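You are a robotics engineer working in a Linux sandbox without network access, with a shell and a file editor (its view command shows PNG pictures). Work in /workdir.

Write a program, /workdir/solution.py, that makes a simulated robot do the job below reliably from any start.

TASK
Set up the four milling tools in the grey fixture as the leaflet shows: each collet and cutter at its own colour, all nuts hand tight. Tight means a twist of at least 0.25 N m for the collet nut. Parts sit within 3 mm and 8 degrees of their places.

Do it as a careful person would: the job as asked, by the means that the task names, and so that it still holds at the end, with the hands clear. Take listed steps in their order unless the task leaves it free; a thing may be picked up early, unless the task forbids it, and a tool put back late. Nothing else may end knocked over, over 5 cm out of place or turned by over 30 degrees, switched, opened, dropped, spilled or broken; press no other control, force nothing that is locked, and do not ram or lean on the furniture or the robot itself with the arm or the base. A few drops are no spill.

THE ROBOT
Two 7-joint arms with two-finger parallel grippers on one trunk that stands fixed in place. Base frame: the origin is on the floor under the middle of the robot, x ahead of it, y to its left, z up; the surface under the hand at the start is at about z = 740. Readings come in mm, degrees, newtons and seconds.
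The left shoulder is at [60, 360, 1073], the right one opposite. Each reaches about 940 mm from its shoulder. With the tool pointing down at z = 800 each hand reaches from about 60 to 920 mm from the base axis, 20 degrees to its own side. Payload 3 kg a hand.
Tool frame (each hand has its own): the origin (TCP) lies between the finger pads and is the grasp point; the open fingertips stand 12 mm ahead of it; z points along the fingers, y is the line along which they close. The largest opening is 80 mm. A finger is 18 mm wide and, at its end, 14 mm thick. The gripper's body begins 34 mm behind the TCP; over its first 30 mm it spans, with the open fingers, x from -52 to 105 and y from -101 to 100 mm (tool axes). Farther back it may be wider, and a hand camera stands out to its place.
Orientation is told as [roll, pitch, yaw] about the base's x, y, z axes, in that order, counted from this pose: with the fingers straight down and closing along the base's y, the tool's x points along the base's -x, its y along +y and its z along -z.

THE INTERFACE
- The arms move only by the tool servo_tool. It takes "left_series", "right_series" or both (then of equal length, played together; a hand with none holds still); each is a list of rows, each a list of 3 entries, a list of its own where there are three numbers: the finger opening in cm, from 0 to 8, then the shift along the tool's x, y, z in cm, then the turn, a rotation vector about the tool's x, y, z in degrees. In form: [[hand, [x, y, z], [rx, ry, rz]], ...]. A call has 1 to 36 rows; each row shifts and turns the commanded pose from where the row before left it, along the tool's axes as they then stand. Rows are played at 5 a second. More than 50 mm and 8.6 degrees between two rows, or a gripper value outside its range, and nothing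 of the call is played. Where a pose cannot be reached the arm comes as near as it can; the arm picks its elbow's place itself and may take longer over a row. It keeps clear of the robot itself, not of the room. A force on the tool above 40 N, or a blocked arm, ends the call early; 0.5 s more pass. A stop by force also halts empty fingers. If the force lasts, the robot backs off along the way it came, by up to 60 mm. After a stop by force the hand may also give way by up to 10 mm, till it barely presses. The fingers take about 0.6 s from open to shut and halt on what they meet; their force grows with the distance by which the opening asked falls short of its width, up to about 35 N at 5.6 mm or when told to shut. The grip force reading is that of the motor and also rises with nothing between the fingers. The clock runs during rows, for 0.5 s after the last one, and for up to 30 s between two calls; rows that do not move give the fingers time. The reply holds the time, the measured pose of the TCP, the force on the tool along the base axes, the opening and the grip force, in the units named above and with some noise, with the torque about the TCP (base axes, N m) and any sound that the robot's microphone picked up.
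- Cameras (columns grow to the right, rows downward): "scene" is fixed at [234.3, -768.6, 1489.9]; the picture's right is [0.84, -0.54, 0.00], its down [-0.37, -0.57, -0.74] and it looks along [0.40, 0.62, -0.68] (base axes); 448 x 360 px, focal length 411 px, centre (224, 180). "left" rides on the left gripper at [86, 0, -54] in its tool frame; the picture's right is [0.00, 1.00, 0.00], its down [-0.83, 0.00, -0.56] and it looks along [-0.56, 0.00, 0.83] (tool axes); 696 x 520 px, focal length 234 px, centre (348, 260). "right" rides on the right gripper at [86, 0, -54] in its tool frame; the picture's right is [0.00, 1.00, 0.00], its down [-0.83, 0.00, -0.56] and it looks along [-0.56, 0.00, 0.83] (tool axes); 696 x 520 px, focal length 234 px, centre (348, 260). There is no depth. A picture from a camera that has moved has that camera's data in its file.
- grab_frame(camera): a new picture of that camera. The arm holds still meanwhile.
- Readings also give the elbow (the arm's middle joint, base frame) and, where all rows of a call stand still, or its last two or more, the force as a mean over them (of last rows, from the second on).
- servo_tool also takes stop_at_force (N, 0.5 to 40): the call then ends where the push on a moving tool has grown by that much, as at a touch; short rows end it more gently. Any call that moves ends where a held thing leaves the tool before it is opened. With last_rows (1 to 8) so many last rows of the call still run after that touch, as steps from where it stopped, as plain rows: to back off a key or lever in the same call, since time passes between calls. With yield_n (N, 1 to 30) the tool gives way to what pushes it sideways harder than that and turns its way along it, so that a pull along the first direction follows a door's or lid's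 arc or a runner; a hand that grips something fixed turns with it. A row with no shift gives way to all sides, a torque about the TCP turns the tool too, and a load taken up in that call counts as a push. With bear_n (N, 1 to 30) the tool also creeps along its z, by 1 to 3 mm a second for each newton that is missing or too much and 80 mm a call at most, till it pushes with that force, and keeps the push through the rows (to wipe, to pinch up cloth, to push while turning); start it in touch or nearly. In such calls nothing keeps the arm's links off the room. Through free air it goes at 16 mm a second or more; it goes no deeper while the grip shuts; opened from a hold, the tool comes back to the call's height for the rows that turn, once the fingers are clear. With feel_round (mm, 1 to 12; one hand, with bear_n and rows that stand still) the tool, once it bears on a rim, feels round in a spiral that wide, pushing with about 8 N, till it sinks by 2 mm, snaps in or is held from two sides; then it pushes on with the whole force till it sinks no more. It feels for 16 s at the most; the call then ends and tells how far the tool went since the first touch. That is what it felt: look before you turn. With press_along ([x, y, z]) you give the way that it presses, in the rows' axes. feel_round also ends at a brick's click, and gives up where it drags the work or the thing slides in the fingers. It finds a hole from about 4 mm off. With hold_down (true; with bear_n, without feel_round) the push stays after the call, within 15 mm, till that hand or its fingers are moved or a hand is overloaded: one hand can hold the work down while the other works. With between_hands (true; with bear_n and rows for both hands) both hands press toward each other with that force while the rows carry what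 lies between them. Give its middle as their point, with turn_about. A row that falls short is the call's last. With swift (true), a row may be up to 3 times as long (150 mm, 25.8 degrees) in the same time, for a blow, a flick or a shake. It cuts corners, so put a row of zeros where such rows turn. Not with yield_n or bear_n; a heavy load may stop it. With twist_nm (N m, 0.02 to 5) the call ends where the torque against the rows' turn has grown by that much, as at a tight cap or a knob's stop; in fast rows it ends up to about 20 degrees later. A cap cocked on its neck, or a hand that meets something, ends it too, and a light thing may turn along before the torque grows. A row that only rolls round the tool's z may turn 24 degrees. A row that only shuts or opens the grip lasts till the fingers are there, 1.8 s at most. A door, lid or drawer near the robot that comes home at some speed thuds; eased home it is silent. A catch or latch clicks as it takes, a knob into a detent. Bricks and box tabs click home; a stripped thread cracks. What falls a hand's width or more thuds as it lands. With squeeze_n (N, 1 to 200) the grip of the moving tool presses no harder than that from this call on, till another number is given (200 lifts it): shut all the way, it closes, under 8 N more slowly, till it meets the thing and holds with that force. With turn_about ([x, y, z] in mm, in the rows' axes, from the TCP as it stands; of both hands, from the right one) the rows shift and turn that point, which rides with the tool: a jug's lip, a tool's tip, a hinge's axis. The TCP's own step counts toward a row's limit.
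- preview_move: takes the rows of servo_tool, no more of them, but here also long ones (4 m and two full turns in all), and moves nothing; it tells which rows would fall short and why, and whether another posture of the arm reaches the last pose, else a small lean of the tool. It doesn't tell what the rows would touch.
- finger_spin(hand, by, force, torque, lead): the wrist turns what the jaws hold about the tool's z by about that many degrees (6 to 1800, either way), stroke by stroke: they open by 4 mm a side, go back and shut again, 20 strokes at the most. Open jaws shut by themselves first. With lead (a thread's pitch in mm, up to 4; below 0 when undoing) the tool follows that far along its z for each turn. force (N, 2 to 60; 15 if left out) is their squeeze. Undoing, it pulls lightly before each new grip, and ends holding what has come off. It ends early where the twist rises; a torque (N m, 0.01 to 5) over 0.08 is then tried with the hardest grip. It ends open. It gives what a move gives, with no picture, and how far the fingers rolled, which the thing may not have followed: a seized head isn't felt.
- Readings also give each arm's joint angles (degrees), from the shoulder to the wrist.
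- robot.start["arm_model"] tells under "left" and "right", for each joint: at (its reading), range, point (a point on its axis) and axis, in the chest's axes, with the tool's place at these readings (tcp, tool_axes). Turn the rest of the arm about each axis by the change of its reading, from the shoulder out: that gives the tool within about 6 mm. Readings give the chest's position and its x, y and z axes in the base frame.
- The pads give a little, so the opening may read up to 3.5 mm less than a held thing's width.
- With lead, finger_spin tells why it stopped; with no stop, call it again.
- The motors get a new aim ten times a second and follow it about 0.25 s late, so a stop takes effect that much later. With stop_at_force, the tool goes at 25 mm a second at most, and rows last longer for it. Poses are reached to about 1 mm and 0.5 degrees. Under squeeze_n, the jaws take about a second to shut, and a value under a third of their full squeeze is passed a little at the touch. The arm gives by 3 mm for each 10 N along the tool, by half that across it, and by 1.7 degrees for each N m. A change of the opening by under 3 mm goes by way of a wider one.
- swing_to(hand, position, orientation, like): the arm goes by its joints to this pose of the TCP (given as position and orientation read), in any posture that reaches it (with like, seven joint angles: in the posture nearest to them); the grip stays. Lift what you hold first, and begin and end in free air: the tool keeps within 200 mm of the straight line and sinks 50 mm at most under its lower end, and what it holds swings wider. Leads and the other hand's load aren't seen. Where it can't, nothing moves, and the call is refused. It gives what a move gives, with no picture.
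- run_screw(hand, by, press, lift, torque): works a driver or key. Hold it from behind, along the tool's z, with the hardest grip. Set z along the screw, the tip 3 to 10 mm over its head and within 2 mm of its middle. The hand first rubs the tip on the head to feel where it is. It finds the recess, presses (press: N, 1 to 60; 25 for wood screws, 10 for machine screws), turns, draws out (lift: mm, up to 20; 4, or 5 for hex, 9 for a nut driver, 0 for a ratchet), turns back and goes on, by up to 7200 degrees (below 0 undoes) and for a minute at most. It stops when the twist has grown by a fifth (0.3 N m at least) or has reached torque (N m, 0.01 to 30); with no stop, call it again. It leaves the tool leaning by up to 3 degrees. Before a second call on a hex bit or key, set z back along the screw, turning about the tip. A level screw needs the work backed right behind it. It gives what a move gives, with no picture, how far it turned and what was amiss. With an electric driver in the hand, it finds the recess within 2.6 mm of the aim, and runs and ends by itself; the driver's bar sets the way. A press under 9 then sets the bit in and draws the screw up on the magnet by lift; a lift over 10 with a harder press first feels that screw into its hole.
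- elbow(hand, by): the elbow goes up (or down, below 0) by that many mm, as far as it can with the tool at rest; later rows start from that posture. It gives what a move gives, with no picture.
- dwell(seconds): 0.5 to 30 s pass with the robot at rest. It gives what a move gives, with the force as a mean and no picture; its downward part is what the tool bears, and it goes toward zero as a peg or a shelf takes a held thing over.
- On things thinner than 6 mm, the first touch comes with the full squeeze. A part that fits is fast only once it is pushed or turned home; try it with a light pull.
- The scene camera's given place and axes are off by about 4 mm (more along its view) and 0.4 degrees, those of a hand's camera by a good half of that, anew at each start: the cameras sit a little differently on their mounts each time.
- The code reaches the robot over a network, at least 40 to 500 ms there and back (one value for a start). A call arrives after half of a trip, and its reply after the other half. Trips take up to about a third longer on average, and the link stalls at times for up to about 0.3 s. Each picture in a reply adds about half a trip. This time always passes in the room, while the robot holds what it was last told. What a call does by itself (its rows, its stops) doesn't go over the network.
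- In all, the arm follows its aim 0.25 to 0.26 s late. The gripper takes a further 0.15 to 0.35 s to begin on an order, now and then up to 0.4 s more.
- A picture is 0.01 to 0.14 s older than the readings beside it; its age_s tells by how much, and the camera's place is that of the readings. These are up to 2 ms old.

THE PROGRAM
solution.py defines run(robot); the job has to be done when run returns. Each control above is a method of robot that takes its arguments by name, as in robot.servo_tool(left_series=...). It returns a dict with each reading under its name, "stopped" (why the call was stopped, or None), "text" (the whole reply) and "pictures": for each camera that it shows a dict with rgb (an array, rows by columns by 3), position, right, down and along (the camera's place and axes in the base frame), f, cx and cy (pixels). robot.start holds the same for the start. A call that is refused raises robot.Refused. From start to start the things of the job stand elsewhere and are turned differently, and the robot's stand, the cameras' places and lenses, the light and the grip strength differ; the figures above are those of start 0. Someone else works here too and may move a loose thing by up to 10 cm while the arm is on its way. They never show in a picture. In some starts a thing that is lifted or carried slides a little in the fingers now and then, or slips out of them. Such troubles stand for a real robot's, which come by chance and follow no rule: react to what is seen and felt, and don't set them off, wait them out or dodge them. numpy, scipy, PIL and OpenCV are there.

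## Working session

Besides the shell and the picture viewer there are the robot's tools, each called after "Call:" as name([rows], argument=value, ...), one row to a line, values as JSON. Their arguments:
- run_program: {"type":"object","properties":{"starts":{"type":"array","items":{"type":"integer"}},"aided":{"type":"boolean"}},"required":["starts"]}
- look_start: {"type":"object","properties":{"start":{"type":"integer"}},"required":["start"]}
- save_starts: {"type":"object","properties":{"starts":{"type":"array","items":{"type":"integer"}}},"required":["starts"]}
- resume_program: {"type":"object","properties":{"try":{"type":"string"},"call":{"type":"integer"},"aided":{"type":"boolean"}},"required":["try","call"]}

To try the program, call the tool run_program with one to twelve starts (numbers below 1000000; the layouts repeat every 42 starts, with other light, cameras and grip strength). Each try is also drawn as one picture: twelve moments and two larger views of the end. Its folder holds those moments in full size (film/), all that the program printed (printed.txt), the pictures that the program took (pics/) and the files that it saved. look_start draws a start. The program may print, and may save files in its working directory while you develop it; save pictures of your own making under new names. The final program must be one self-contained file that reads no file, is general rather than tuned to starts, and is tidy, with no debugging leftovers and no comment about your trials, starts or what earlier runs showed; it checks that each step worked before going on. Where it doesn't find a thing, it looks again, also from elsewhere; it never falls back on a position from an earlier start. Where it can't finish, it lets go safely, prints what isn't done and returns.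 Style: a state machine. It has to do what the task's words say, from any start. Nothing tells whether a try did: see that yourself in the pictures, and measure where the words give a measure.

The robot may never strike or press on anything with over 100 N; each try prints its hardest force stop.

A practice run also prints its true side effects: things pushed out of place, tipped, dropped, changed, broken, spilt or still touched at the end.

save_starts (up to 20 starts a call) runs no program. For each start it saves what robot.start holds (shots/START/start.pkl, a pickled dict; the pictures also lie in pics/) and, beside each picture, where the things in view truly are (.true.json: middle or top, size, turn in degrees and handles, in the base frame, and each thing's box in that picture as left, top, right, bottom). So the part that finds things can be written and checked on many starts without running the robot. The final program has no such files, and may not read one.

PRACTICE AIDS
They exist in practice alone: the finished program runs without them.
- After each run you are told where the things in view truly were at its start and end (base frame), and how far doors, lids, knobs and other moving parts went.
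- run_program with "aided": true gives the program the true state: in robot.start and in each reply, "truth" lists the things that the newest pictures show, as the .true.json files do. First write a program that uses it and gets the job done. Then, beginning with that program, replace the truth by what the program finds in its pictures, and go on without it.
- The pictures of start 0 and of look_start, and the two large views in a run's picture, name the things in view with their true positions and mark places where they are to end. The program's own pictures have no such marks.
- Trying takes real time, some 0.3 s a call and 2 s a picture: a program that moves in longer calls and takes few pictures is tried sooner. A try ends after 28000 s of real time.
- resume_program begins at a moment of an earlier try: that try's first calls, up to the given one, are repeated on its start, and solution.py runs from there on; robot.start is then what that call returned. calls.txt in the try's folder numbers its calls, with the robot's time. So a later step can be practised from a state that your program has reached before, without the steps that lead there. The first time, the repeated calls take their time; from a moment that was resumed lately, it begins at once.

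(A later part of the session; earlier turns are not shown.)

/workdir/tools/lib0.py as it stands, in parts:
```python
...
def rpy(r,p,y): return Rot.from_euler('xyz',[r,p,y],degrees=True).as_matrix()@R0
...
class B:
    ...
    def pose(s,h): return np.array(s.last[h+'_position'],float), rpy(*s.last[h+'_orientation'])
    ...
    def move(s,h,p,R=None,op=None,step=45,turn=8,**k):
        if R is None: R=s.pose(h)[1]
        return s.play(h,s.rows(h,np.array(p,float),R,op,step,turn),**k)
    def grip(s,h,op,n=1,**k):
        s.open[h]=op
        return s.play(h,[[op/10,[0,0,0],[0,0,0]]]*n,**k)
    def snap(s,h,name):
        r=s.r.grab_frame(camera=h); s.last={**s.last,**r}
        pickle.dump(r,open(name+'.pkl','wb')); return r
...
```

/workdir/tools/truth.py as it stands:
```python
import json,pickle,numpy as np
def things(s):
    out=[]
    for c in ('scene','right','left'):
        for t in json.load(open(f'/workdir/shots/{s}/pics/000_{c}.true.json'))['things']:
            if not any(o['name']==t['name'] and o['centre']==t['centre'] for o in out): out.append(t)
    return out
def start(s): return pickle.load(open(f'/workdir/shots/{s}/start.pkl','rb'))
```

View /workdir/viz/a.png

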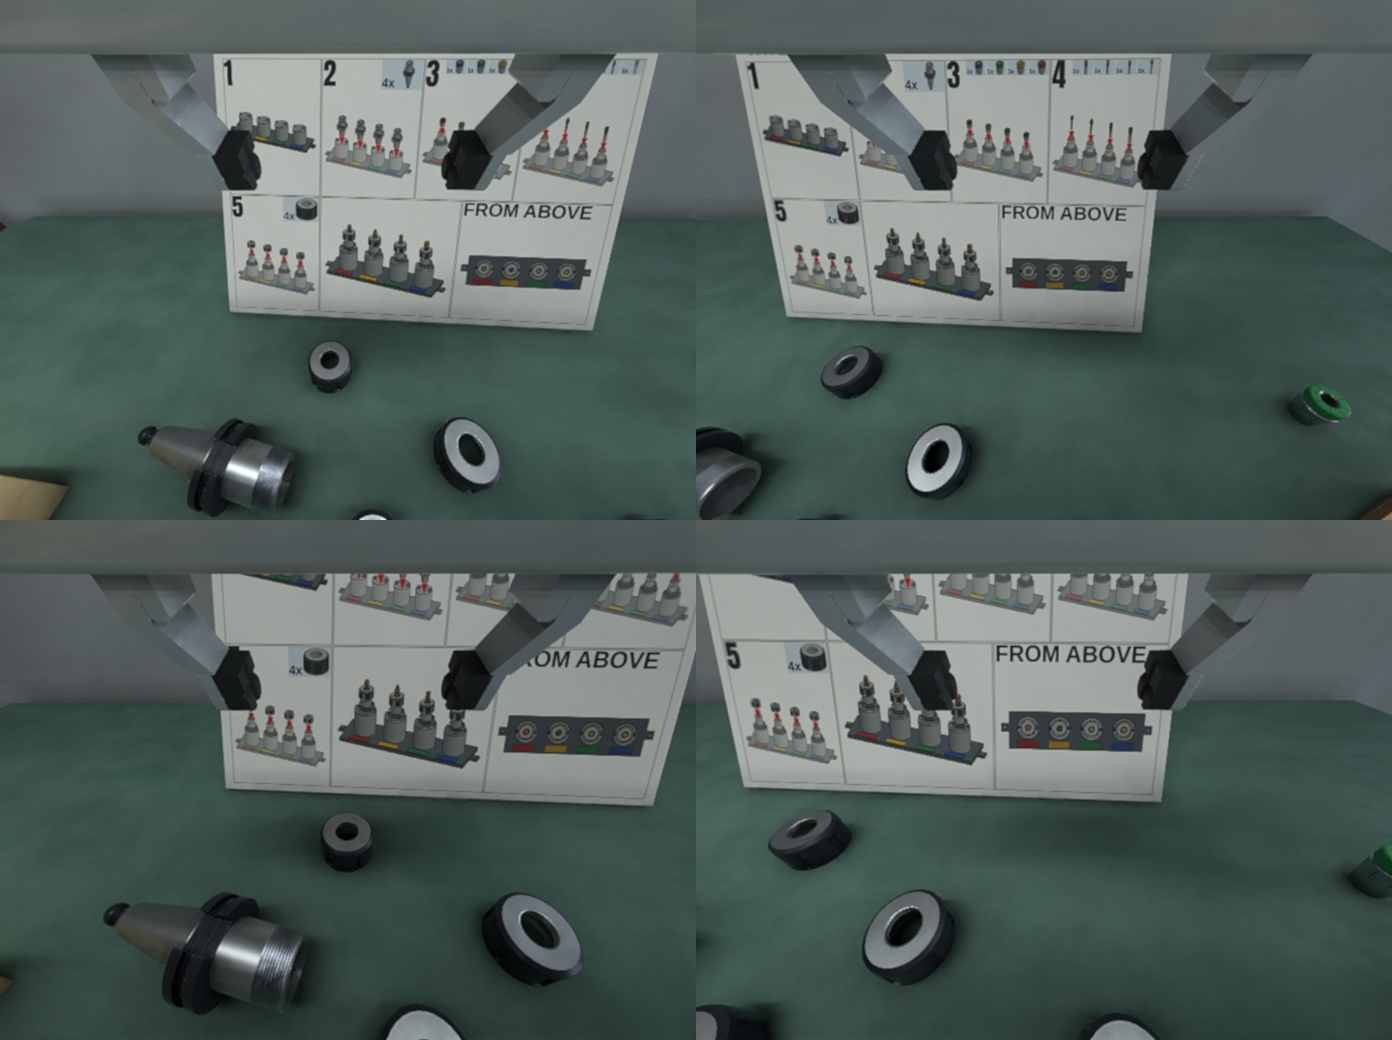

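View /workdir/viz/b.png

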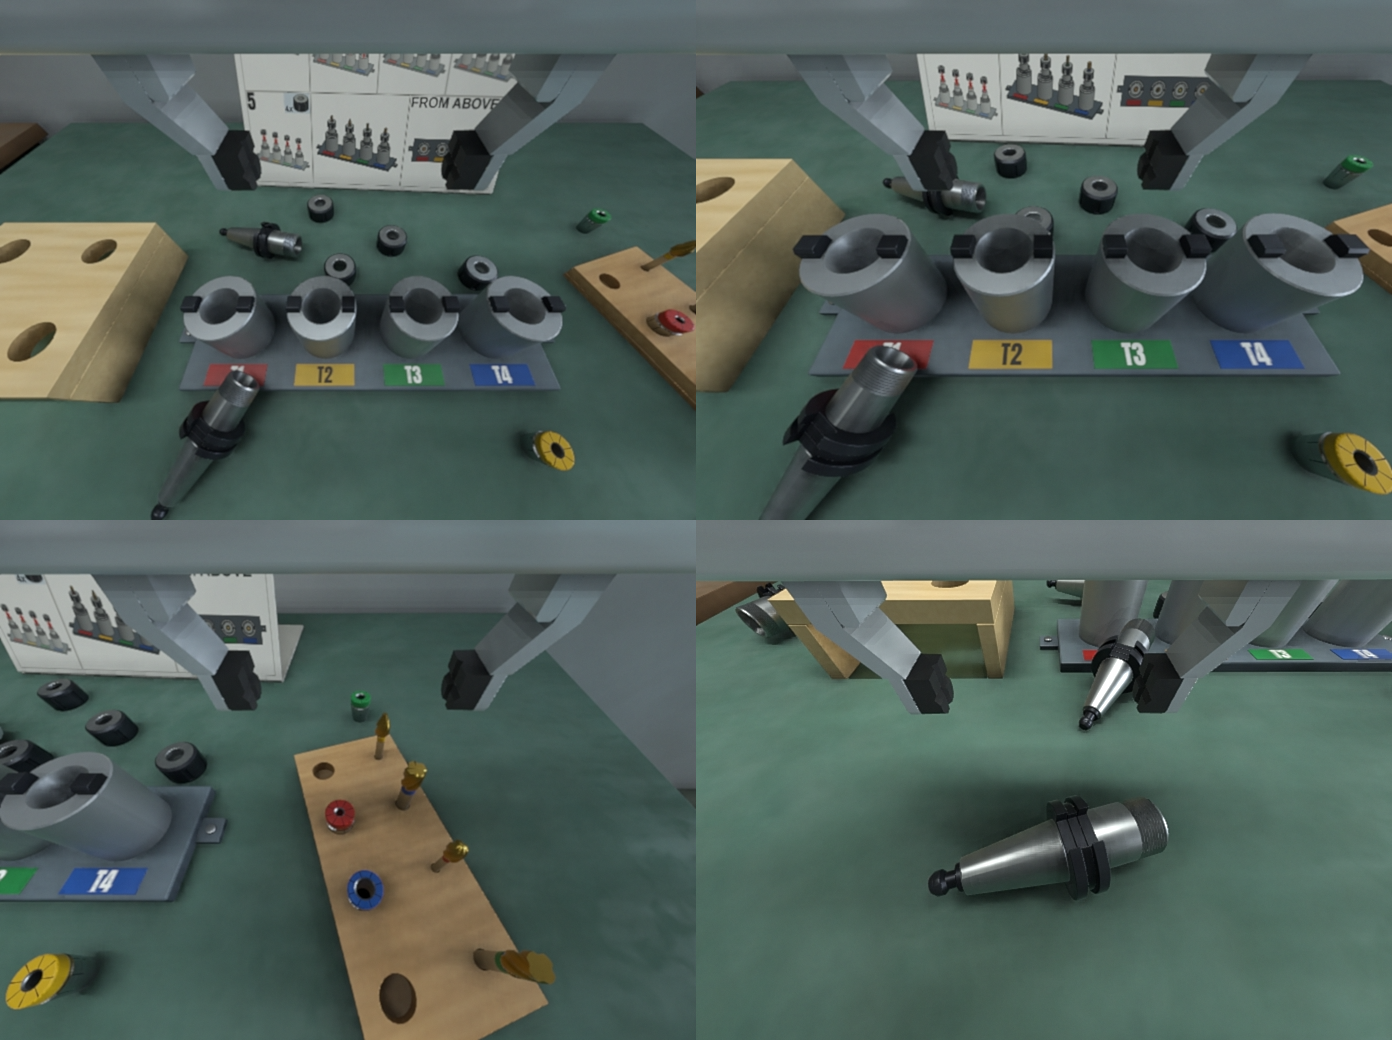

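```bash
cd /workdir/runs/005_start0; python3 -c "
from PIL import Image
im=Image.new('RGB',(1500,1000))
a=Image.open('pics/011_right.png').rotate(180).crop((40,50,470,335)).resize((1500,994),Image.LANCZOS)
im.paste(a,(0,0))
im.save('/workdir/viz/a.png')
im=Image.new('RGB',(1500,1000))
im.paste(Image.open('pics/025_left.png').rotate(180).crop((220,260,490,395)).resize((1000,500),Image.LANCZOS),(0,0))
im.paste(Image.open('pics/013_right.png').rotate(180).crop((90,360,360,505)).resize((900,500),Image.LANCZOS),(0,500))
im.paste(Image.open('pics/023_right.png').rotate(180).crop((300,160,570,490)).resize((600,733),Image.LANCZOS),(900,260))
im.save('/workdir/viz/b.png')
"
```

```text
(no output)
```

View /workdir/viz/a.png

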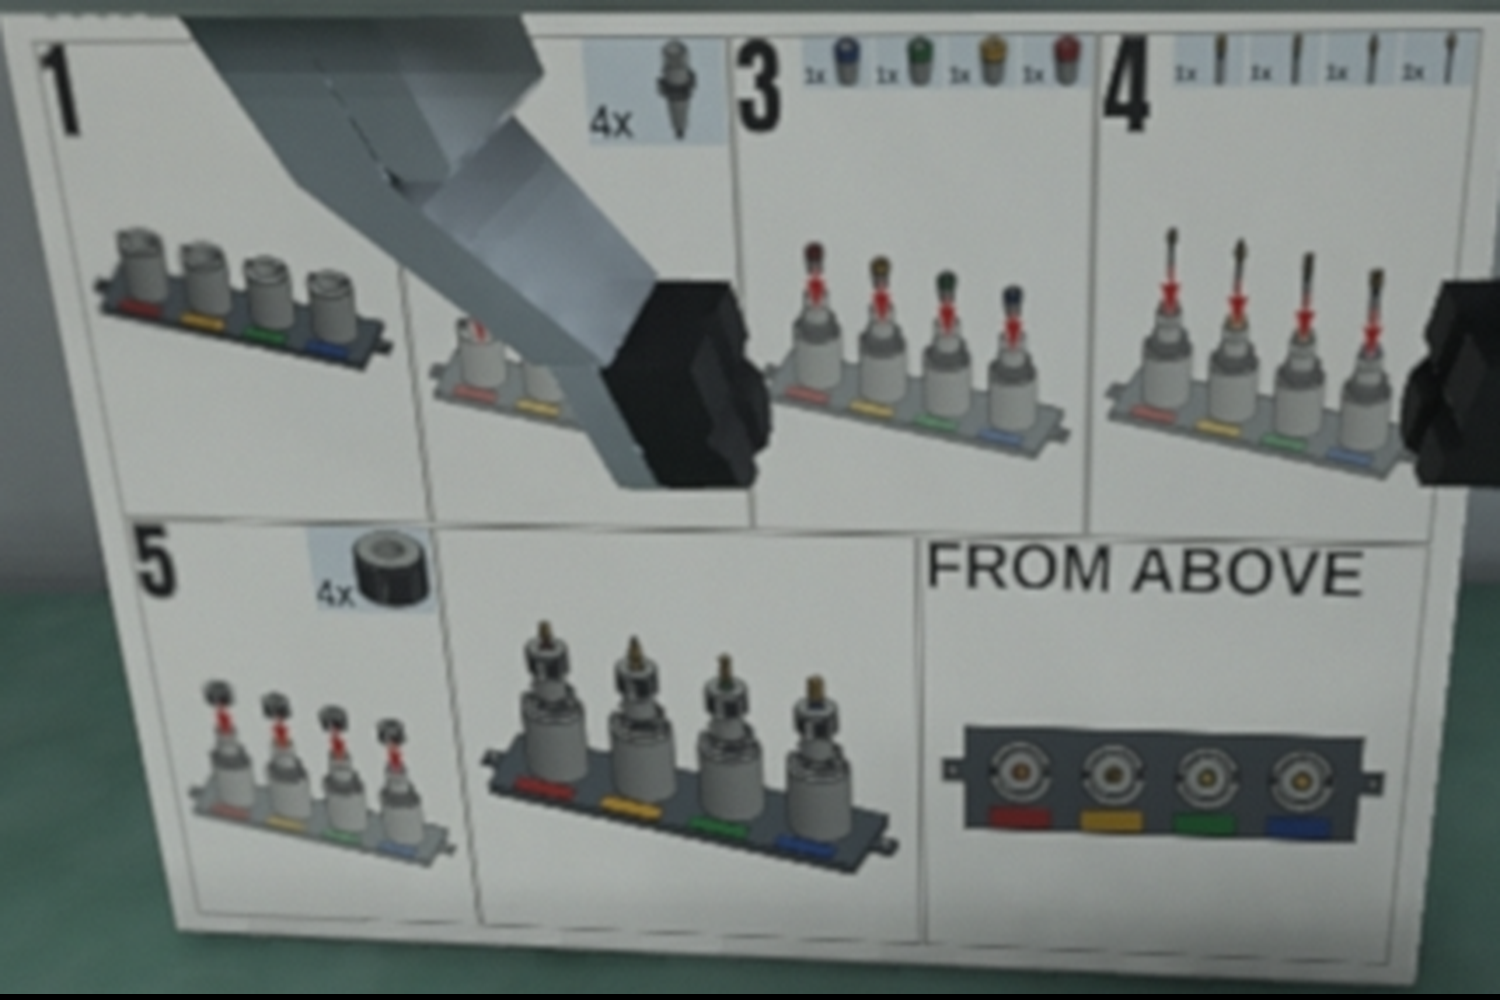

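View /workdir/viz/b.png

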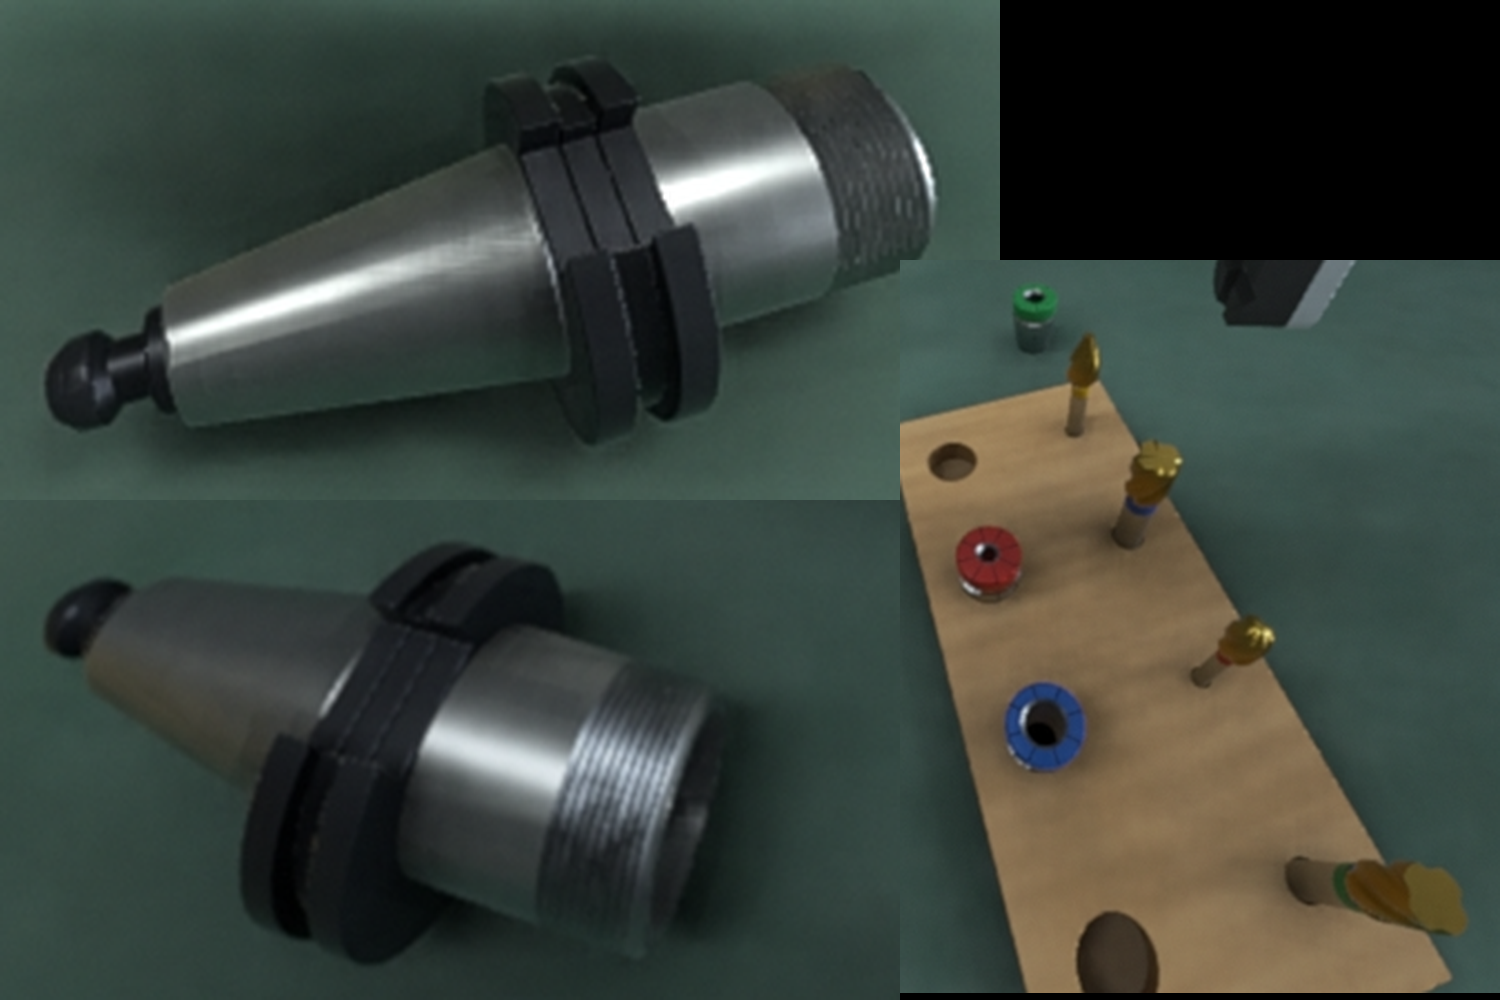

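View /workdir/runs/005_start0/film.png

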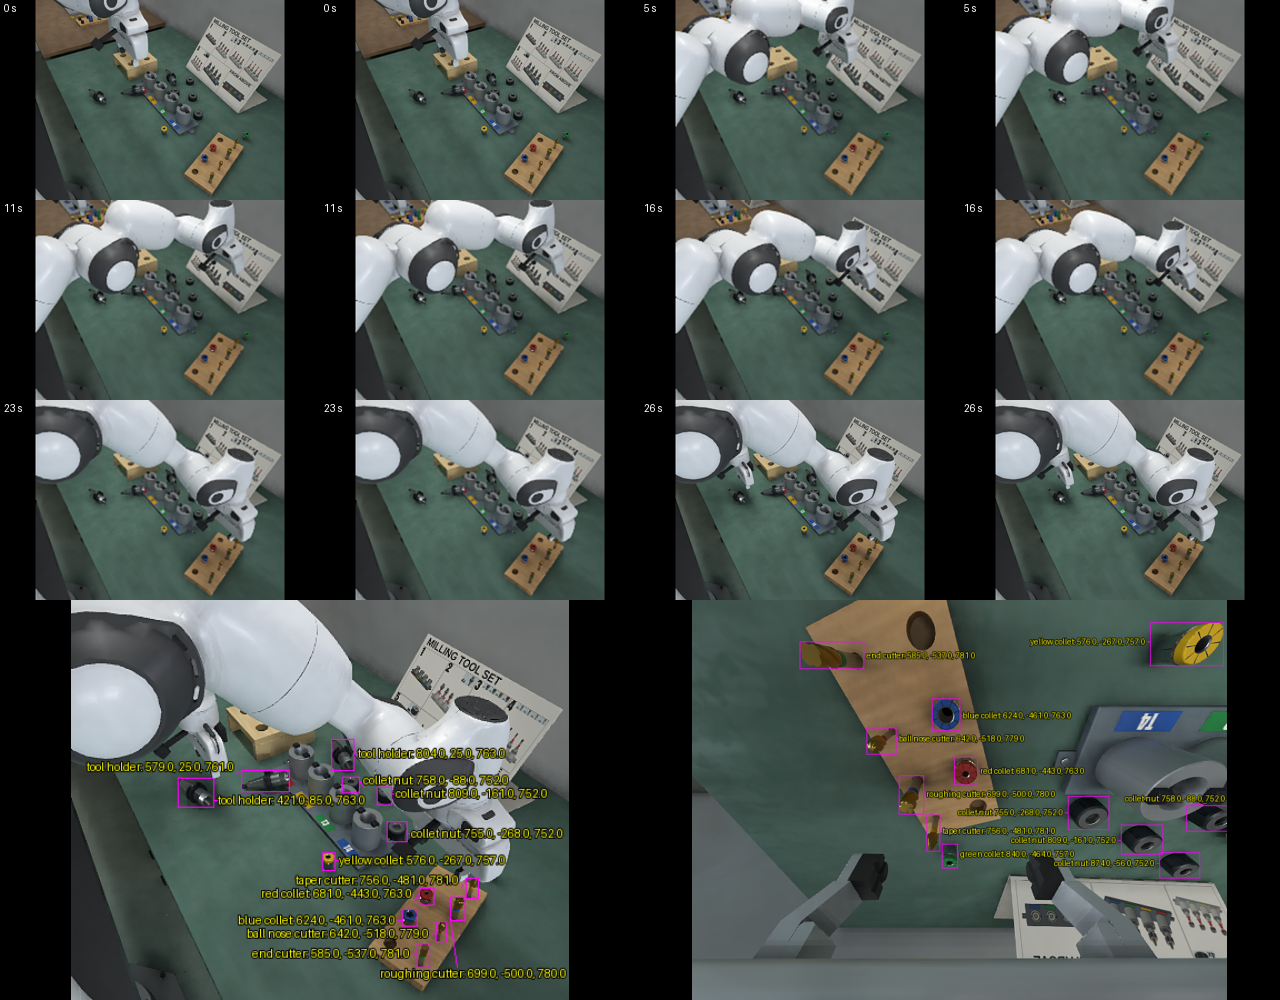

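```bash
cd /workdir; python3 -c "
import pickle,json,glob
r=pickle.load(open('runs/005_start0/f1.pkl','rb'))
print(r['taken']); print(r['text']); print(str(r['truth'])[:900]); print({k:v for k,v in r['pictures']['right'].items() if k!='rgb'})
import sys; sys.path.insert(0,'tools')
from truth import *
names={}
for s in range(42):
    for t in things(s): names.setdefault(t['name'],[]).append(s)
print({k:len(v) for k,v in names.items()})
print([t for t in things(38) if 'carr' in t['name']])
import numpy as np
print([start(s)['pictures']['right']['f'] for s in range(12)],[start(s)['pictures']['left']['f'] for s in range(12)])
for s in range(4):
    d=start(s); p=d['pictures']['right']; print(np.array(p['position'])-d['right_position'],p['right'],p['along'],p['cx'],p['cy'],p['rgb'].shape, d['pictures']['scene']['rgb'].shape)
"; cat runs/005_start0/printed.txt | grep -c STOP
```

```text
taken
[{'name': 'tool holder', 'centre': [739.0, 402.0, 763.0], 'size': [46.0, 49.0, 116.0], 'yaw': 160.0, 'tilt': 90, 'foot_top_z': [740.0, 786.0]}, {'name': 'red collet', 'centre': [681.0, -443.0, 763.0], 'size': [24.0, 23.0, 34.0], 'yaw': -162.0, 'tilt': 0, 'foot_top_z': [746.0, 780.0]}, {'name': 'ball nose cutter', 'centre': [642.0, -518.0, 779.0], 'size': [12.0, 12.0, 66.0], 'yaw': -162.0, 'tilt': 0, 'foot_top_z': [746.0, 812.0]}, {'name': 'tool holder', 'centre': [804.0, 25.0, 763.0], 'size': [46.0, 49.0, 116.0], 'yaw': -103.0, 'tilt': 90, 'foot_top_z': [740.0, 786.0]}, {'name': 'yellow collet', 'centre': [576.0, -267.0, 757.0], 'size': [24.0, 23.0, 34.0], 'yaw': -173.0, 'tilt': 0, 'foot_top_z': [740.0, 774.0]}, {'name': 'taper cutter', 'centre': [756.0, -481.0, 781.0], 'size': [14.0, 14.0, 71.0], 'yaw': -162.0, 'tilt': 0, 'foot_top_z': [746.0, 817.0]}, {'name': 'tool holder', 'centre':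 
{'position': array([ 594.2, -102.1,  936.4]), 'right': array([-5.e-04,  1.e+00,  8.e-04]), 'down': array([ 8.295e-01, -1.000e-04,  5.585e-01]), 'along': array([ 0.5585,  0.001 , -0.8295]), 'f': 233.7, 'cx': 348.0, 'cy': 260.0, 'age_s': 0.116}
{'tool holder': 168, 'red collet': 42, 'ball nose cutter': 42, 'yellow collet': 41, 'taper cutter': 42, 'green collet': 42, 'end cutter': 42, 'blue collet': 42, 'roughing cutter': 42, 'collet nut': 168, 'plywood carrier': 1}
[{'name': 'plywood carrier', 'centre': [606.0, 324.0, 775.0], 'size': [180.0, 180.0, 70.0], 'yaw': -94.0, 'tilt': 0, 'foot_top_z': [740.0, 810.0], 'box': [170, 204, 268, 314]}]
[233.7, 233.7, 233.7, 233.7, 233.7, 233.7, 233.7, 233.7, 233.7, 233.7, 233.7, 233.7] [233.7, 233.7, 233.7, 233.7, 233.7, 233.7, 233.7, 233.7, 233.7, 233.7, 233.7, 233.7]
[-85.6  -0.9  54.6] [ 0.0011  1.     -0.    ] [ 5.629e-01 -6.000e-04 -8.266e-01] 348.0 260.0 (520, 696, 3) (360, 448, 3)
[-86.4  -0.8  54.5] [1.2e-03 1.0e+00 5.0e-04] [ 5.616e-01 -3.000e-04 -8.274e-01] 348.0 260.0 (520, 696, 3) (360, 448, 3)
[-86.5  -0.1  54.9] [-9.e-04  1.e+00 -2.e-04] [ 5.630e-01  4.000e-04 -8.264e-01] 348.0 260.0 (520, 696, 3) (360, 448, 3)
[-85.   -0.5  54.6] [ 1.2e-03  1.0e+00 -2.0e-04] [ 5.629e-01 -8.000e-04 -8.265e-01] 348.0 260.0 (520, 696, 3) (360, 448, 3)
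0
```

```bash
cd /workdir/tools; python3 -c "
from truth import *
L=[]
for s in range(42):
    for t in things(s):
        c=np.array(t['centre'][:2]); dl=np.linalg.norm(c-[60,360]); dr=np.linalg.norm(c-[60,-360])
        L.append((min(dl,dr),s,t['name'],t['centre'],t['yaw'],t['tilt'],dl,dr))
for k in ('holder','nut','collet','cutter'):
    M=sorted([l for l in L if l[2].endswith(k)],reverse=True)
    print(k,len(M),'>790:',sum(m[0]>790 for m in M),'>830',sum(m[0]>830 for m in M),'>860',sum(m[0]>860 for m in M))
    for m in M[:7]: print('   %.0f s%d %s %s y%d t%d'%m[:6])
print([(l[1],l[2],l[3],l[5]) for l in L if l[2].endswith('collet') and l[5]>5])
print([(l[1],l[3],l[5]) for l in L if l[2].endswith('nut') and l[5]>1])
print([(l[1],l[3],l[5]) for l in L if l[2].endswith('holder') and l[5] not in (90,73,74)])
"; cd ..; python3 -c "
from PIL import Image
im=Image.new('RGB',(696*2,420*2))
for i,(s,c) in enumerate([(38,'right'),(32,'left'),(12,'left'),(41,'left')]):
    im.paste(Image.open(f'shots/{s}/pics/000_{c}.png').rotate(180).crop((0,60,696,480)),((i%2)*696,(i//2)*420))
im.save('viz/a.png')
"
```

```text
holder 168 >790: 22 >830 9 >860 2
   881 s32 tool holder [912.0, 135.0, 763.0] y144 t90
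   863 s19 tool holder [905.0, 183.0, 763.0] y-130 t90
   857 s40 tool holder [884.0, 123.0, 763.0] y-120 t90
   851 s35 tool holder [838.0, 14.0, 763.0] y-67 t90
   849 s24 tool holder [833.0, 9.0, 761.0] y92 t74
   846 s39 tool holder [841.0, 34.0, 763.0] y89 t90
   844 s23 tool holder [896.0, 243.0, 763.0] y157 t90
nut 168 >790: 43 >830 13 >860 2
   871 s29 collet nut [879.0, -65.0, 752.0] y6 t0
   869 s0 collet nut [874.0, -56.0, 752.0] y-69 t0
   858 s4 collet nut [840.0, 2.0, 752.0] y-56 t0
   851 s37 collet nut [845.0, 32.0, 752.0] y-112 t0
   851 s33 collet nut [870.0, 100.0, 752.0] y-146 t0
   843 s33 collet nut [870.0, -128.0, 752.0] y27 t0
   841 s39 collet nut [886.0, -200.0, 752.0] y-137 t0
collet 167 >790: 7 >830 2 >860 1
   882 s13 green collet [912.0, -589.0, 757.0] y-128 t0
   840 s17 green collet [887.0, -215.0, 757.0] y2 t0
   826 s32 green collet [880.0, -456.0, 757.0] y40 t0
   825 s29 green collet [884.0, -400.0, 757.0] y86 t0
   796 s33 green collet [855.0, -391.0, 757.0] y94 t0
   795 s25 green collet [854.0, -325.0, 757.0] y111 t0
   794 s14 green collet [853.0, -326.0, 757.0] y-24 t0
cutter 168 >790: 0 >830 0 >860 0
   784 s35 taper cutter [762.0, -708.0, 781.0] y176 t0
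   766 s37 taper cutter [820.0, -458.0, 781.0] y-162 t0
   766 s13 taper cutter [759.0, -673.0, 781.0] y164 t0
   760 s17 taper cutter [813.0, -462.0, 781.0] y-180 t0
   759 s39 taper cutter [772.0, -624.0, 781.0] y-178 t0
   756 s41 taper cutter [812.0, -437.0, 781.0] y-168 t0
   748 s32 taper cutter [782.0, -555.0, 781.0] y-177 t0
[(1, 'blue collet', [615.0, -353.0, 751.0], 83), (6, 'blue collet', [634.0, -311.0, 751.0], 83), (15, 'blue collet', [667.0, -268.0, 751.0], 83)]
[]
[(2, [602.0, 268.0, 804.0], 0), (11, [698.0, 222.0, 804.0], 0), (12, [698.0, 319.0, 804.0], 0), (12, [586.0, 150.0, 763.0], 81), (19, [698.0, 268.0, 804.0], 0), (28, [650.0, 156.0, 763.0], 78), (41, [561.0, 95.0, 765.0], 95)]
```

View /workdir/viz/a.png

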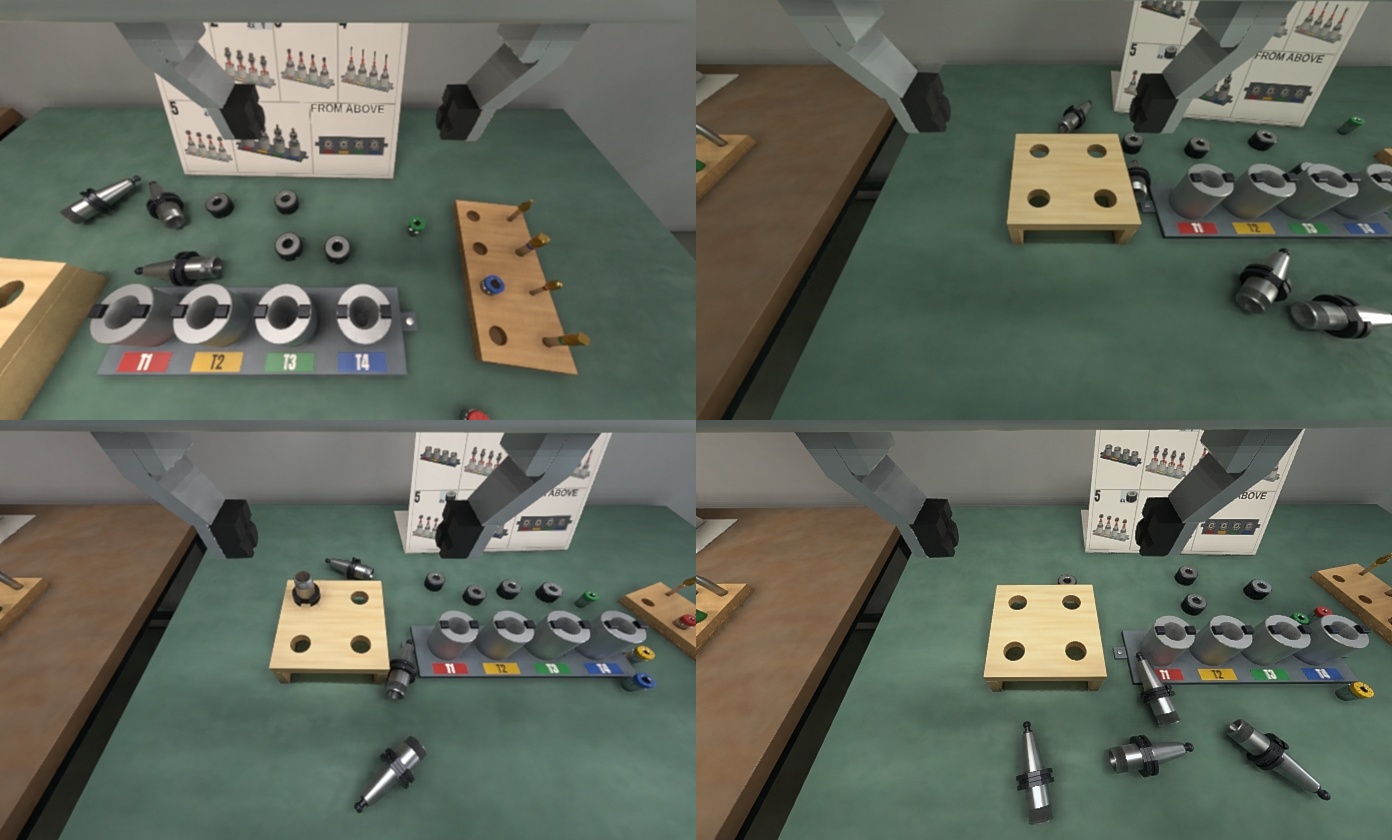

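```bash
cd /workdir; cat > /tmp/e.py <<'E'
def run(robot):
    b=B(robot)
    b.move('left',[450,450,1050])
    k=0
    def go(h,p,R,snap=True):
        nonlocal k
        b.move(h,p,R); e1=b.pose(h)[0]-p; a1=np.degrees(Rot.from_matrix(b.pose(h)[1]@R.T).as_rotvec())
        b.grip(h,80,2); e2=b.pose(h)[0]-p
        b.move(h,p,R); e3=b.pose(h)[0]-p; a3=np.degrees(Rot.from_matrix(b.pose(h)[1]@R.T).as_rotvec())
        print(k,np.round(e1,1),np.round(a1,1),np.round(e2,1),np.round(e3,1),np.round(a3,1),b.last[h+'_joint angles'])
        if snap:
            r=b.snap(h,'c%02d'%k); k+=1
    for p,o in [([660,-110,900],(0,0,0)),([660,-110,900],(0,25,0)),([660,-30,870],(0,10,0)),([660,-200,870],(0,10,0)),([650,-110,910],(0,0,60)),([650,-110,910],(0,0,-70)),([650,-110,910],(0,0,-140)),([650,-110,950],(0,0,0)),([560,-150,880],(0,-25,0)),
        ([600,-290,830],(0,0,0)),([600,-290,830],(0,20,0)),([570,-290,810],(0,-25,0)),([640,-470,860],(0,0,-70)),([660,-440,850],(0,-20,-70)),([700,-430,850],(0,-20,-70)),([640,-470,900],(0,0,0)),([785,-250,860],(0,0,0)),([790,-270,830],(0,0,0))]:
        go('right',np.array(p,float),rpy(*o))
    b.move('right',[600,-400,1000],rpy(0,0,0))
    for p,o in [([660,0,920],(0,0,0)),([660,0,920],(0,0,-60)),([660,0,920],(0,0,70)),([470,85,860],(0,0,0)),([440,85,830],(0,20,10)),([425,60,830],(0,0,-75)),([425,100,830],(0,0,105)),([660,250,950],(0,0,0))]:
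        go('left',np.array(p,float),rpy(*o))
E
cat tools/lib0.py /tmp/e.py > solution.py; python3 -c "
from PIL import Image
im=Image.new('RGB',(1500,600))
for i in range(6):
  for j,c in enumerate(('left','right')):
    im.paste(Image.open(f'shots/{i}/pics/000_{c}.png').crop((200,315,283,400)).resize((249,255),Image.BICUBIC),(i*250,j*300))
im.save('viz/a.png')
"
```

```text
(no output)
```

Call:
run_program(starts=[0], aided=true)

```text
start 0: the program ran to its end; ended at 123 s after 106 calls; force stops 0; side effects: none; picture: runs/006_start0/film.png
truly, at the start (base frame, mm): tool holder middle [739.0, 402.0, 763.0], turned 160.0 degrees; red collet middle [681.0, -443.0, 763.0], turned -162.0 degrees; ball nose cutter middle [642.0, -518.0, 779.0], turned -162.0 degrees; tool holder middle [804.0, 25.0, 763.0], turned -103.0 degrees; yellow collet middle [576.0, -267.0, 757.0], turned -173.0 degrees; taper cutter middle [756.0, -481.0, 781.0], turned -162.0 degrees; tool holder middle [421.0, 85.0, 763.0], turned -75.0 degrees; green collet middle [840.0, -464.0, 757.0], turned -177.0 degrees; end cutter middle [585.0, -537.0, 781.0], turned -162.0 degrees; tool holder middle [579.0, 25.0, 761.0], turned -32.0 degrees; blue collet middle [624.0, -461.0, 763.0], turned -162.0 degrees; roughing cutter middle [699.0, -500.0, 780.0], turned -162.0 degrees; collet nut middle [874.0, -56.0, 752.0], turned -69.0 degrees; collet nut middle [758.0, -88.0, 752.0], turned -76.0 degrees; collet nut middle [809.0, -161.0, 752.0], turned 143.0 degrees; collet nut middle [755.0, -268.0, 752.0], turned -112.0 degrees
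truly, at the end (base frame, mm): tool holder middle [739.0, 402.0, 763.0], turned 160.0 degrees; red collet middle [681.0, -443.0, 763.0], turned -162.0 degrees; ball nose cutter middle [642.0, -518.0, 779.0], turned -162.0 degrees; tool holder middle [804.0, 25.0, 763.0], turned -103.0 degrees; yellow collet middle [576.0, -267.0, 757.0], turned -173.0 degrees; taper cutter middle [756.0, -481.0, 781.0], turned -162.0 degrees; tool holder middle [426.0, 32.0, 763.0], turned -77.0 degrees; green collet middle [840.0, -464.0, 757.0], turned -177.0 degrees; end cutter middle [585.0, -537.0, 781.0], turned -162.0 degrees; tool holder middle [579.0, 25.0, 761.0], turned -32.0 degrees; blue collet middle [624.0, -461.0, 763.0], turned -162.0 degrees; roughing cutter middle [699.0, -500.0, 780.0], turned -162.0 degrees; collet nut middle [874.0, -56.0, 752.0], turned -69.0 degrees; collet nut middle [758.0, -88.0, 752.0], turned -76.0 degrees; collet nut middle [809.0, -161.0, 752.0], turned 143.0 degrees; collet nut middle [755.0, -268.0, 752.0], turned -112.0 degrees
8.8, 94.6, 118.9]
7 [-0.1  1.2  0.7] [ 0.  -0.3  0.4] [0.3 0.7 0.7] [-0.9  0.6 -0.5] [-0.3  0.1 -0.1] [84.4, 74.4, -89.2, 99.7, 74.4, 86.6, -14.6]
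8 [-0.5 -3.  -2.5] [0.3 0.  0.3] [-0.4 -2.5 -2.5] [0.2 0.8 0.7] [-0.2 -0.1 -0.2] [111.3, 82.1, -82.6, 134.8, 100.8, 56.3, -27.1]
9 [0.7 1.  0.3] [ 0.4 -0.3  0.1] [0.7 1.1 0.3] [-0.2 -0.1  0.3] [-0.1 -0.1  0.1] [81.3, 78.8, -80.7, 121.6, 85.1, 76.2, -39.0]
10 [0.3 0.  1.1] [ 0.2  0.2 -0.2] [ 0.3 -0.1  0.9] [ 0.4 -0.2 -0.2] [ 0.2  0.2 -0.3] [69.3, 77.8, -79.5, 105.9, 69.8, 93.6, -33.3]
11 [-0.4  0.   0. ] [-0.2  0.1  0.2] [-0.3  0.  -0.1] [ 0.3  0.7 -0.3] [-0.2 -0.   0.2] [95.6, 81.3, -73.6, 137.9, 116.5, 55.2, -51.3]
12 [-1.6 -1.   0.8] [-0.1  0.1 -0.4] [-1.5 -1.3  0.5] [0.5 0.2 0.4] [0.3 0.  0.2] [56.9, 76.3, -82.0, 112.3, 80.3, 77.8, 16.4]
13 [-0.7 -0.4  0.1] [-0.3 -0.2 -0.2] [-0.5 -0.1  0.5] [ 0.3  0.7 -0.4] [ 0.   0.2 -0.1] [67.2, 82.4, -79.3, 114.8, 78.3, 59.3, 26.9]
14 [ 0.  -0.1  0.6] [ 0.1  0.3 -0.2] [ 0.  -0.1  0.6] [ 0.  -0.7 -0.4] [-0.2 -0.2 -0.1] [62.5, 82.5, -78.7, 106.6, 75.4, 59.3, 31.3]
15 [ 0.3 -1.1 -0.8] [0.2 0.  0.3] [ 0.6 -1.1 -0.9] [0.1 0.3 0.6] [ 0.1 -0.1  0.1] [56.4, 62.3, -79.2, 113.2, 67.5, 70.4, -50.3]
16 [ 0.4 -1.1 -2.3] [-0.3  0.4 -0.1] [ 0.5 -1.1 -1.9] [0.3 0.6 0.4] [0.  0.1 0. ] [50.2, 73.6, -69.4, 74.9, 68.1, 75.6, -18.9]
17 [-0.3 -0.1 -0.4] [0.  0.2 0. ] [-0.3  0.2 -0.2] [-0.3  0.2 -0.2] [0.  0.2 0. ] [47.4, 75.6, -67.1, 73.9, 68.8, 73.1, -20.3]
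18 [0.2 3.  1.2] [0. 0. 0.] [-1.   1.9 -0.3] [-0.3 -0.8  0.4] [ 0.   0.  -0.1] [22.0, 36.1, 11.0, 89.6, -7.9, 55.1, 35.5]
19 [0.1 0.5 0.9] [ 0.1 -0.3  0.1] [0.7 0.5 0.6] [-0.6  0.   0.4] [-0.1  0.5  0.2] [13.8, 37.6, 21.2, 89.2, -15.0, 56.4, -20.4]
20 [-1.  0.  0.] [-0.  -0.4 -0.1] [-0.8  0.3  0. ] [-0.2 -0.2 -0.2] [0.2 0.  0.2] [32.8, 35.7, -2.2, 89.6, 1.3, 54.9, 100.4]
21 [-0.7 -1.2 -0.7] [ 0.   0.1 -0.2] [-0.7 -1.3 -0.7] [ 0.7  0.7 -0.2] [-0.2 -0.2 -0.1] [23.1, 12.6, 10.1, 138.9, -4.4, 28.5, 36.8]
22 [ 0.1 -0.8  1.2] [ 0.  -0.1  0.2] [ 0.2 -0.5  1. ] [-0.6  0.   0.1] [ 0.  -0.1  0.2] [18.0, 19.1, 14.1, 132.6, 12.4, 44.5, 32.2]
23 [ 0.5  1.  -0.1] [ 0.2  0.6 -0.3] [ 0.6  1.  -0.1] [0.1 0.  0. ] [-0.4 -0.1 -0.1] [16.0, 15.6, 21.2, 142.5, -13.9, 23.2, -25.8]
24 [-0.5 -0.2  0.6] [ 0.4 -0.3 -0.2] [-0.4 -0.7  0.6] [0.1 0.1 0.6] [-0.1 -0.  -0. ] [-24.3, 21.8, 53.6, 144.8, -40.1, 27.6, -191.0]
25 [-165.7 -105.7  -86.1] [-0.2  0.3 75.4] [-166.1 -106.   -86.2] [-166.1 -106.   -86.2] [-0.   0.2 75.4] [-57.5, 86.4, 88.7, 133.4, -88.1, 86.4, -208.8]
```

View /workdir/viz/a.png

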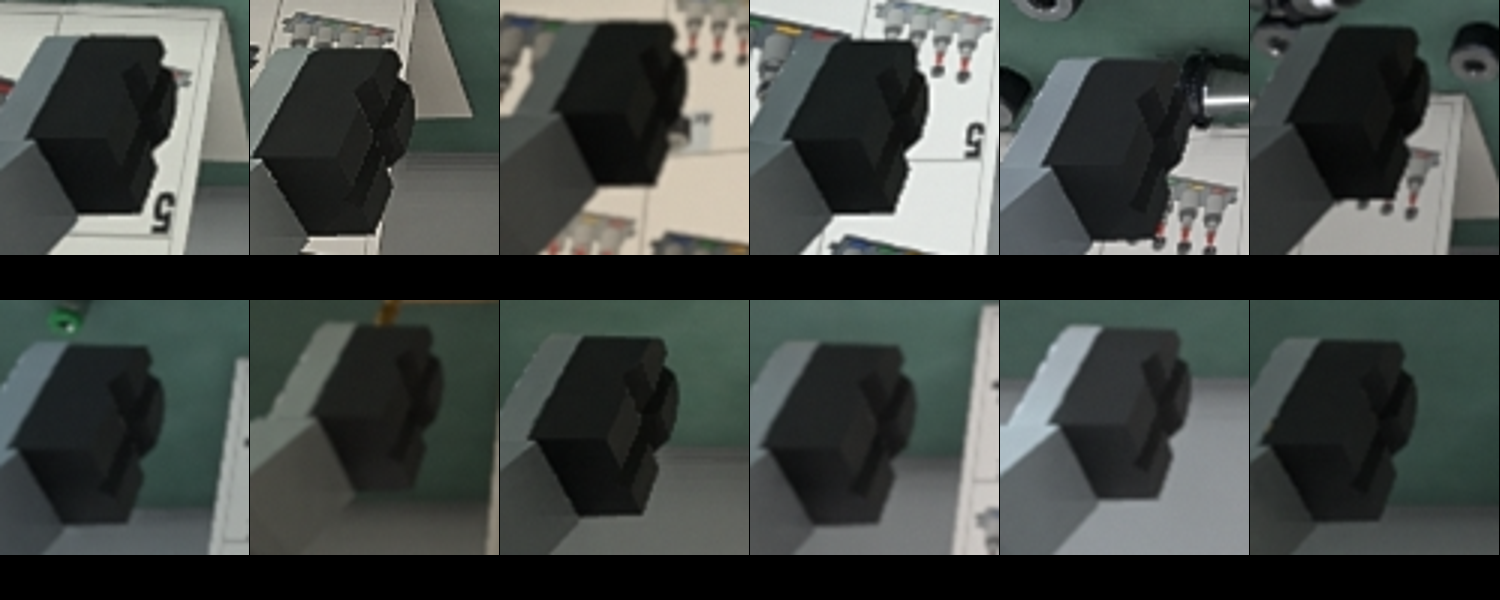

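```bash
cd /workdir; cat > tools/vz.py <<'E'
import numpy as np, pickle, cv2
from PIL import Image
def load(path):
    r=pickle.load(open(path,'rb')); (k,p),=r['pictures'].items(); p['hand']=k; return p
def mont(ims,cols,out='/workdir/viz/a.png',scale=1):
    ims=[cv2.resize(np.ascontiguousarray(i),None,fx=scale,fy=scale,interpolation=cv2.INTER_AREA if scale<1 else cv2.INTER_CUBIC) if scale!=1 else i for i in ims]
    h=max(i.shape[0] for i in ims); w=max(i.shape[1] for i in ims)
    M=np.zeros((h*((len(ims)+cols-1)//cols),w*cols,3),np.uint8)
    for k,i in enumerate(ims):
        if i.ndim==2: i=np.dstack([i]*3)
        M[(k//cols)*h:(k//cols)*h+i.shape[0],(k%cols)*w:(k%cols)*w+i.shape[1]]=i
    Image.fromarray(M).save(out)
E
cd tools; python3 -c "
from vz import *
ims=[]
for k in [1,2,3,4,6,8,10,11,13,14,17,22]:
    a=load(f'../runs/006_start0/c{k:02d}.pkl')['rgb'][:460].copy(); cv2.putText(a,str(k),(5,25),0,1,(255,255,0),2); ims.append(a)
mont(ims,3,scale=.75)
"; head -8 ../runs/006_start0/printed.txt
```

```text
0 [-0.8  1.4  0. ] [-0.1  0.2  0. ] [-0.9  1.2 -0.3] [ 0.7  0.  -0.3] [ 0.   0.  -0.1] [16.1, 29.3, 7.1, 103.9, -4.8, 47.0, 25.6]
1 [-0.1 -1.1  1. ] [-0.   0.1  0.4] [ 0.4 -1.2  0.3] [0.  0.2 0.1] [ 0.   0.1 -0.2] [13.2, 44.0, 9.6, 76.6, 2.4, 83.3, 20.9]
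2 [ 1.  -1.1  0.4] [-0.1 -0.2 -0.1] [ 0.2 -0.5  0.1] [0.7 0.6 0.2] [-0.1 -0.2 -0.1] [20.7, 42.5, 9.0, 84.7, -1.8, 61.9, 28.9]
3 [-1.2  0.4  0.5] [0.3 0.2 0.2] [-1.2  0.7  0.6] [ 0.6 -0.3 -0.4] [ 0.  -0.2  0.3] [8.9, 32.0, 6.1, 102.6, -1.1, 55.1, 14.7]
4 [ 1.7 -0.3 -0.8] [-0.4  0.1 -0.2] [ 1.6 -0.6 -1.2] [0.  0.4 0.1] [ 0.1 -0.1  0. ] [7.2, 27.8, 17.2, 106.1, -10.7, 47.6, -30.3]
5 [ 0.  -0.8 -0.7] [ 0.3 -0.1  0.2] [ 0.  -0.7 -0.4] [-0.2  1.1  0.5] [-0.2  0.2 -0.1] [27.3, 26.8, -4.7, 106.0, 2.7, 47.5, 91.4]
6 [-2.2  1.3 -1. ] [ 0.2 -0.2  4.9] [-2.2  0.8 -1.2] [-2.2  0.8 -1.1] [ 0.2 -0.1  4.4] [84.3, 89.4, -94.8, 101.0, 88.8, 94.6, 118.9]
7 [-0.1  1.2  0.7] [ 0.  -0.3  0.4] [0.3 0.7 0.7] [-0.9  0.6 -0.5] [-0.3  0.1 -0.1] [84.4, 74.4, -89.2, 99.7, 74.4, 86.6, -14.6]
```

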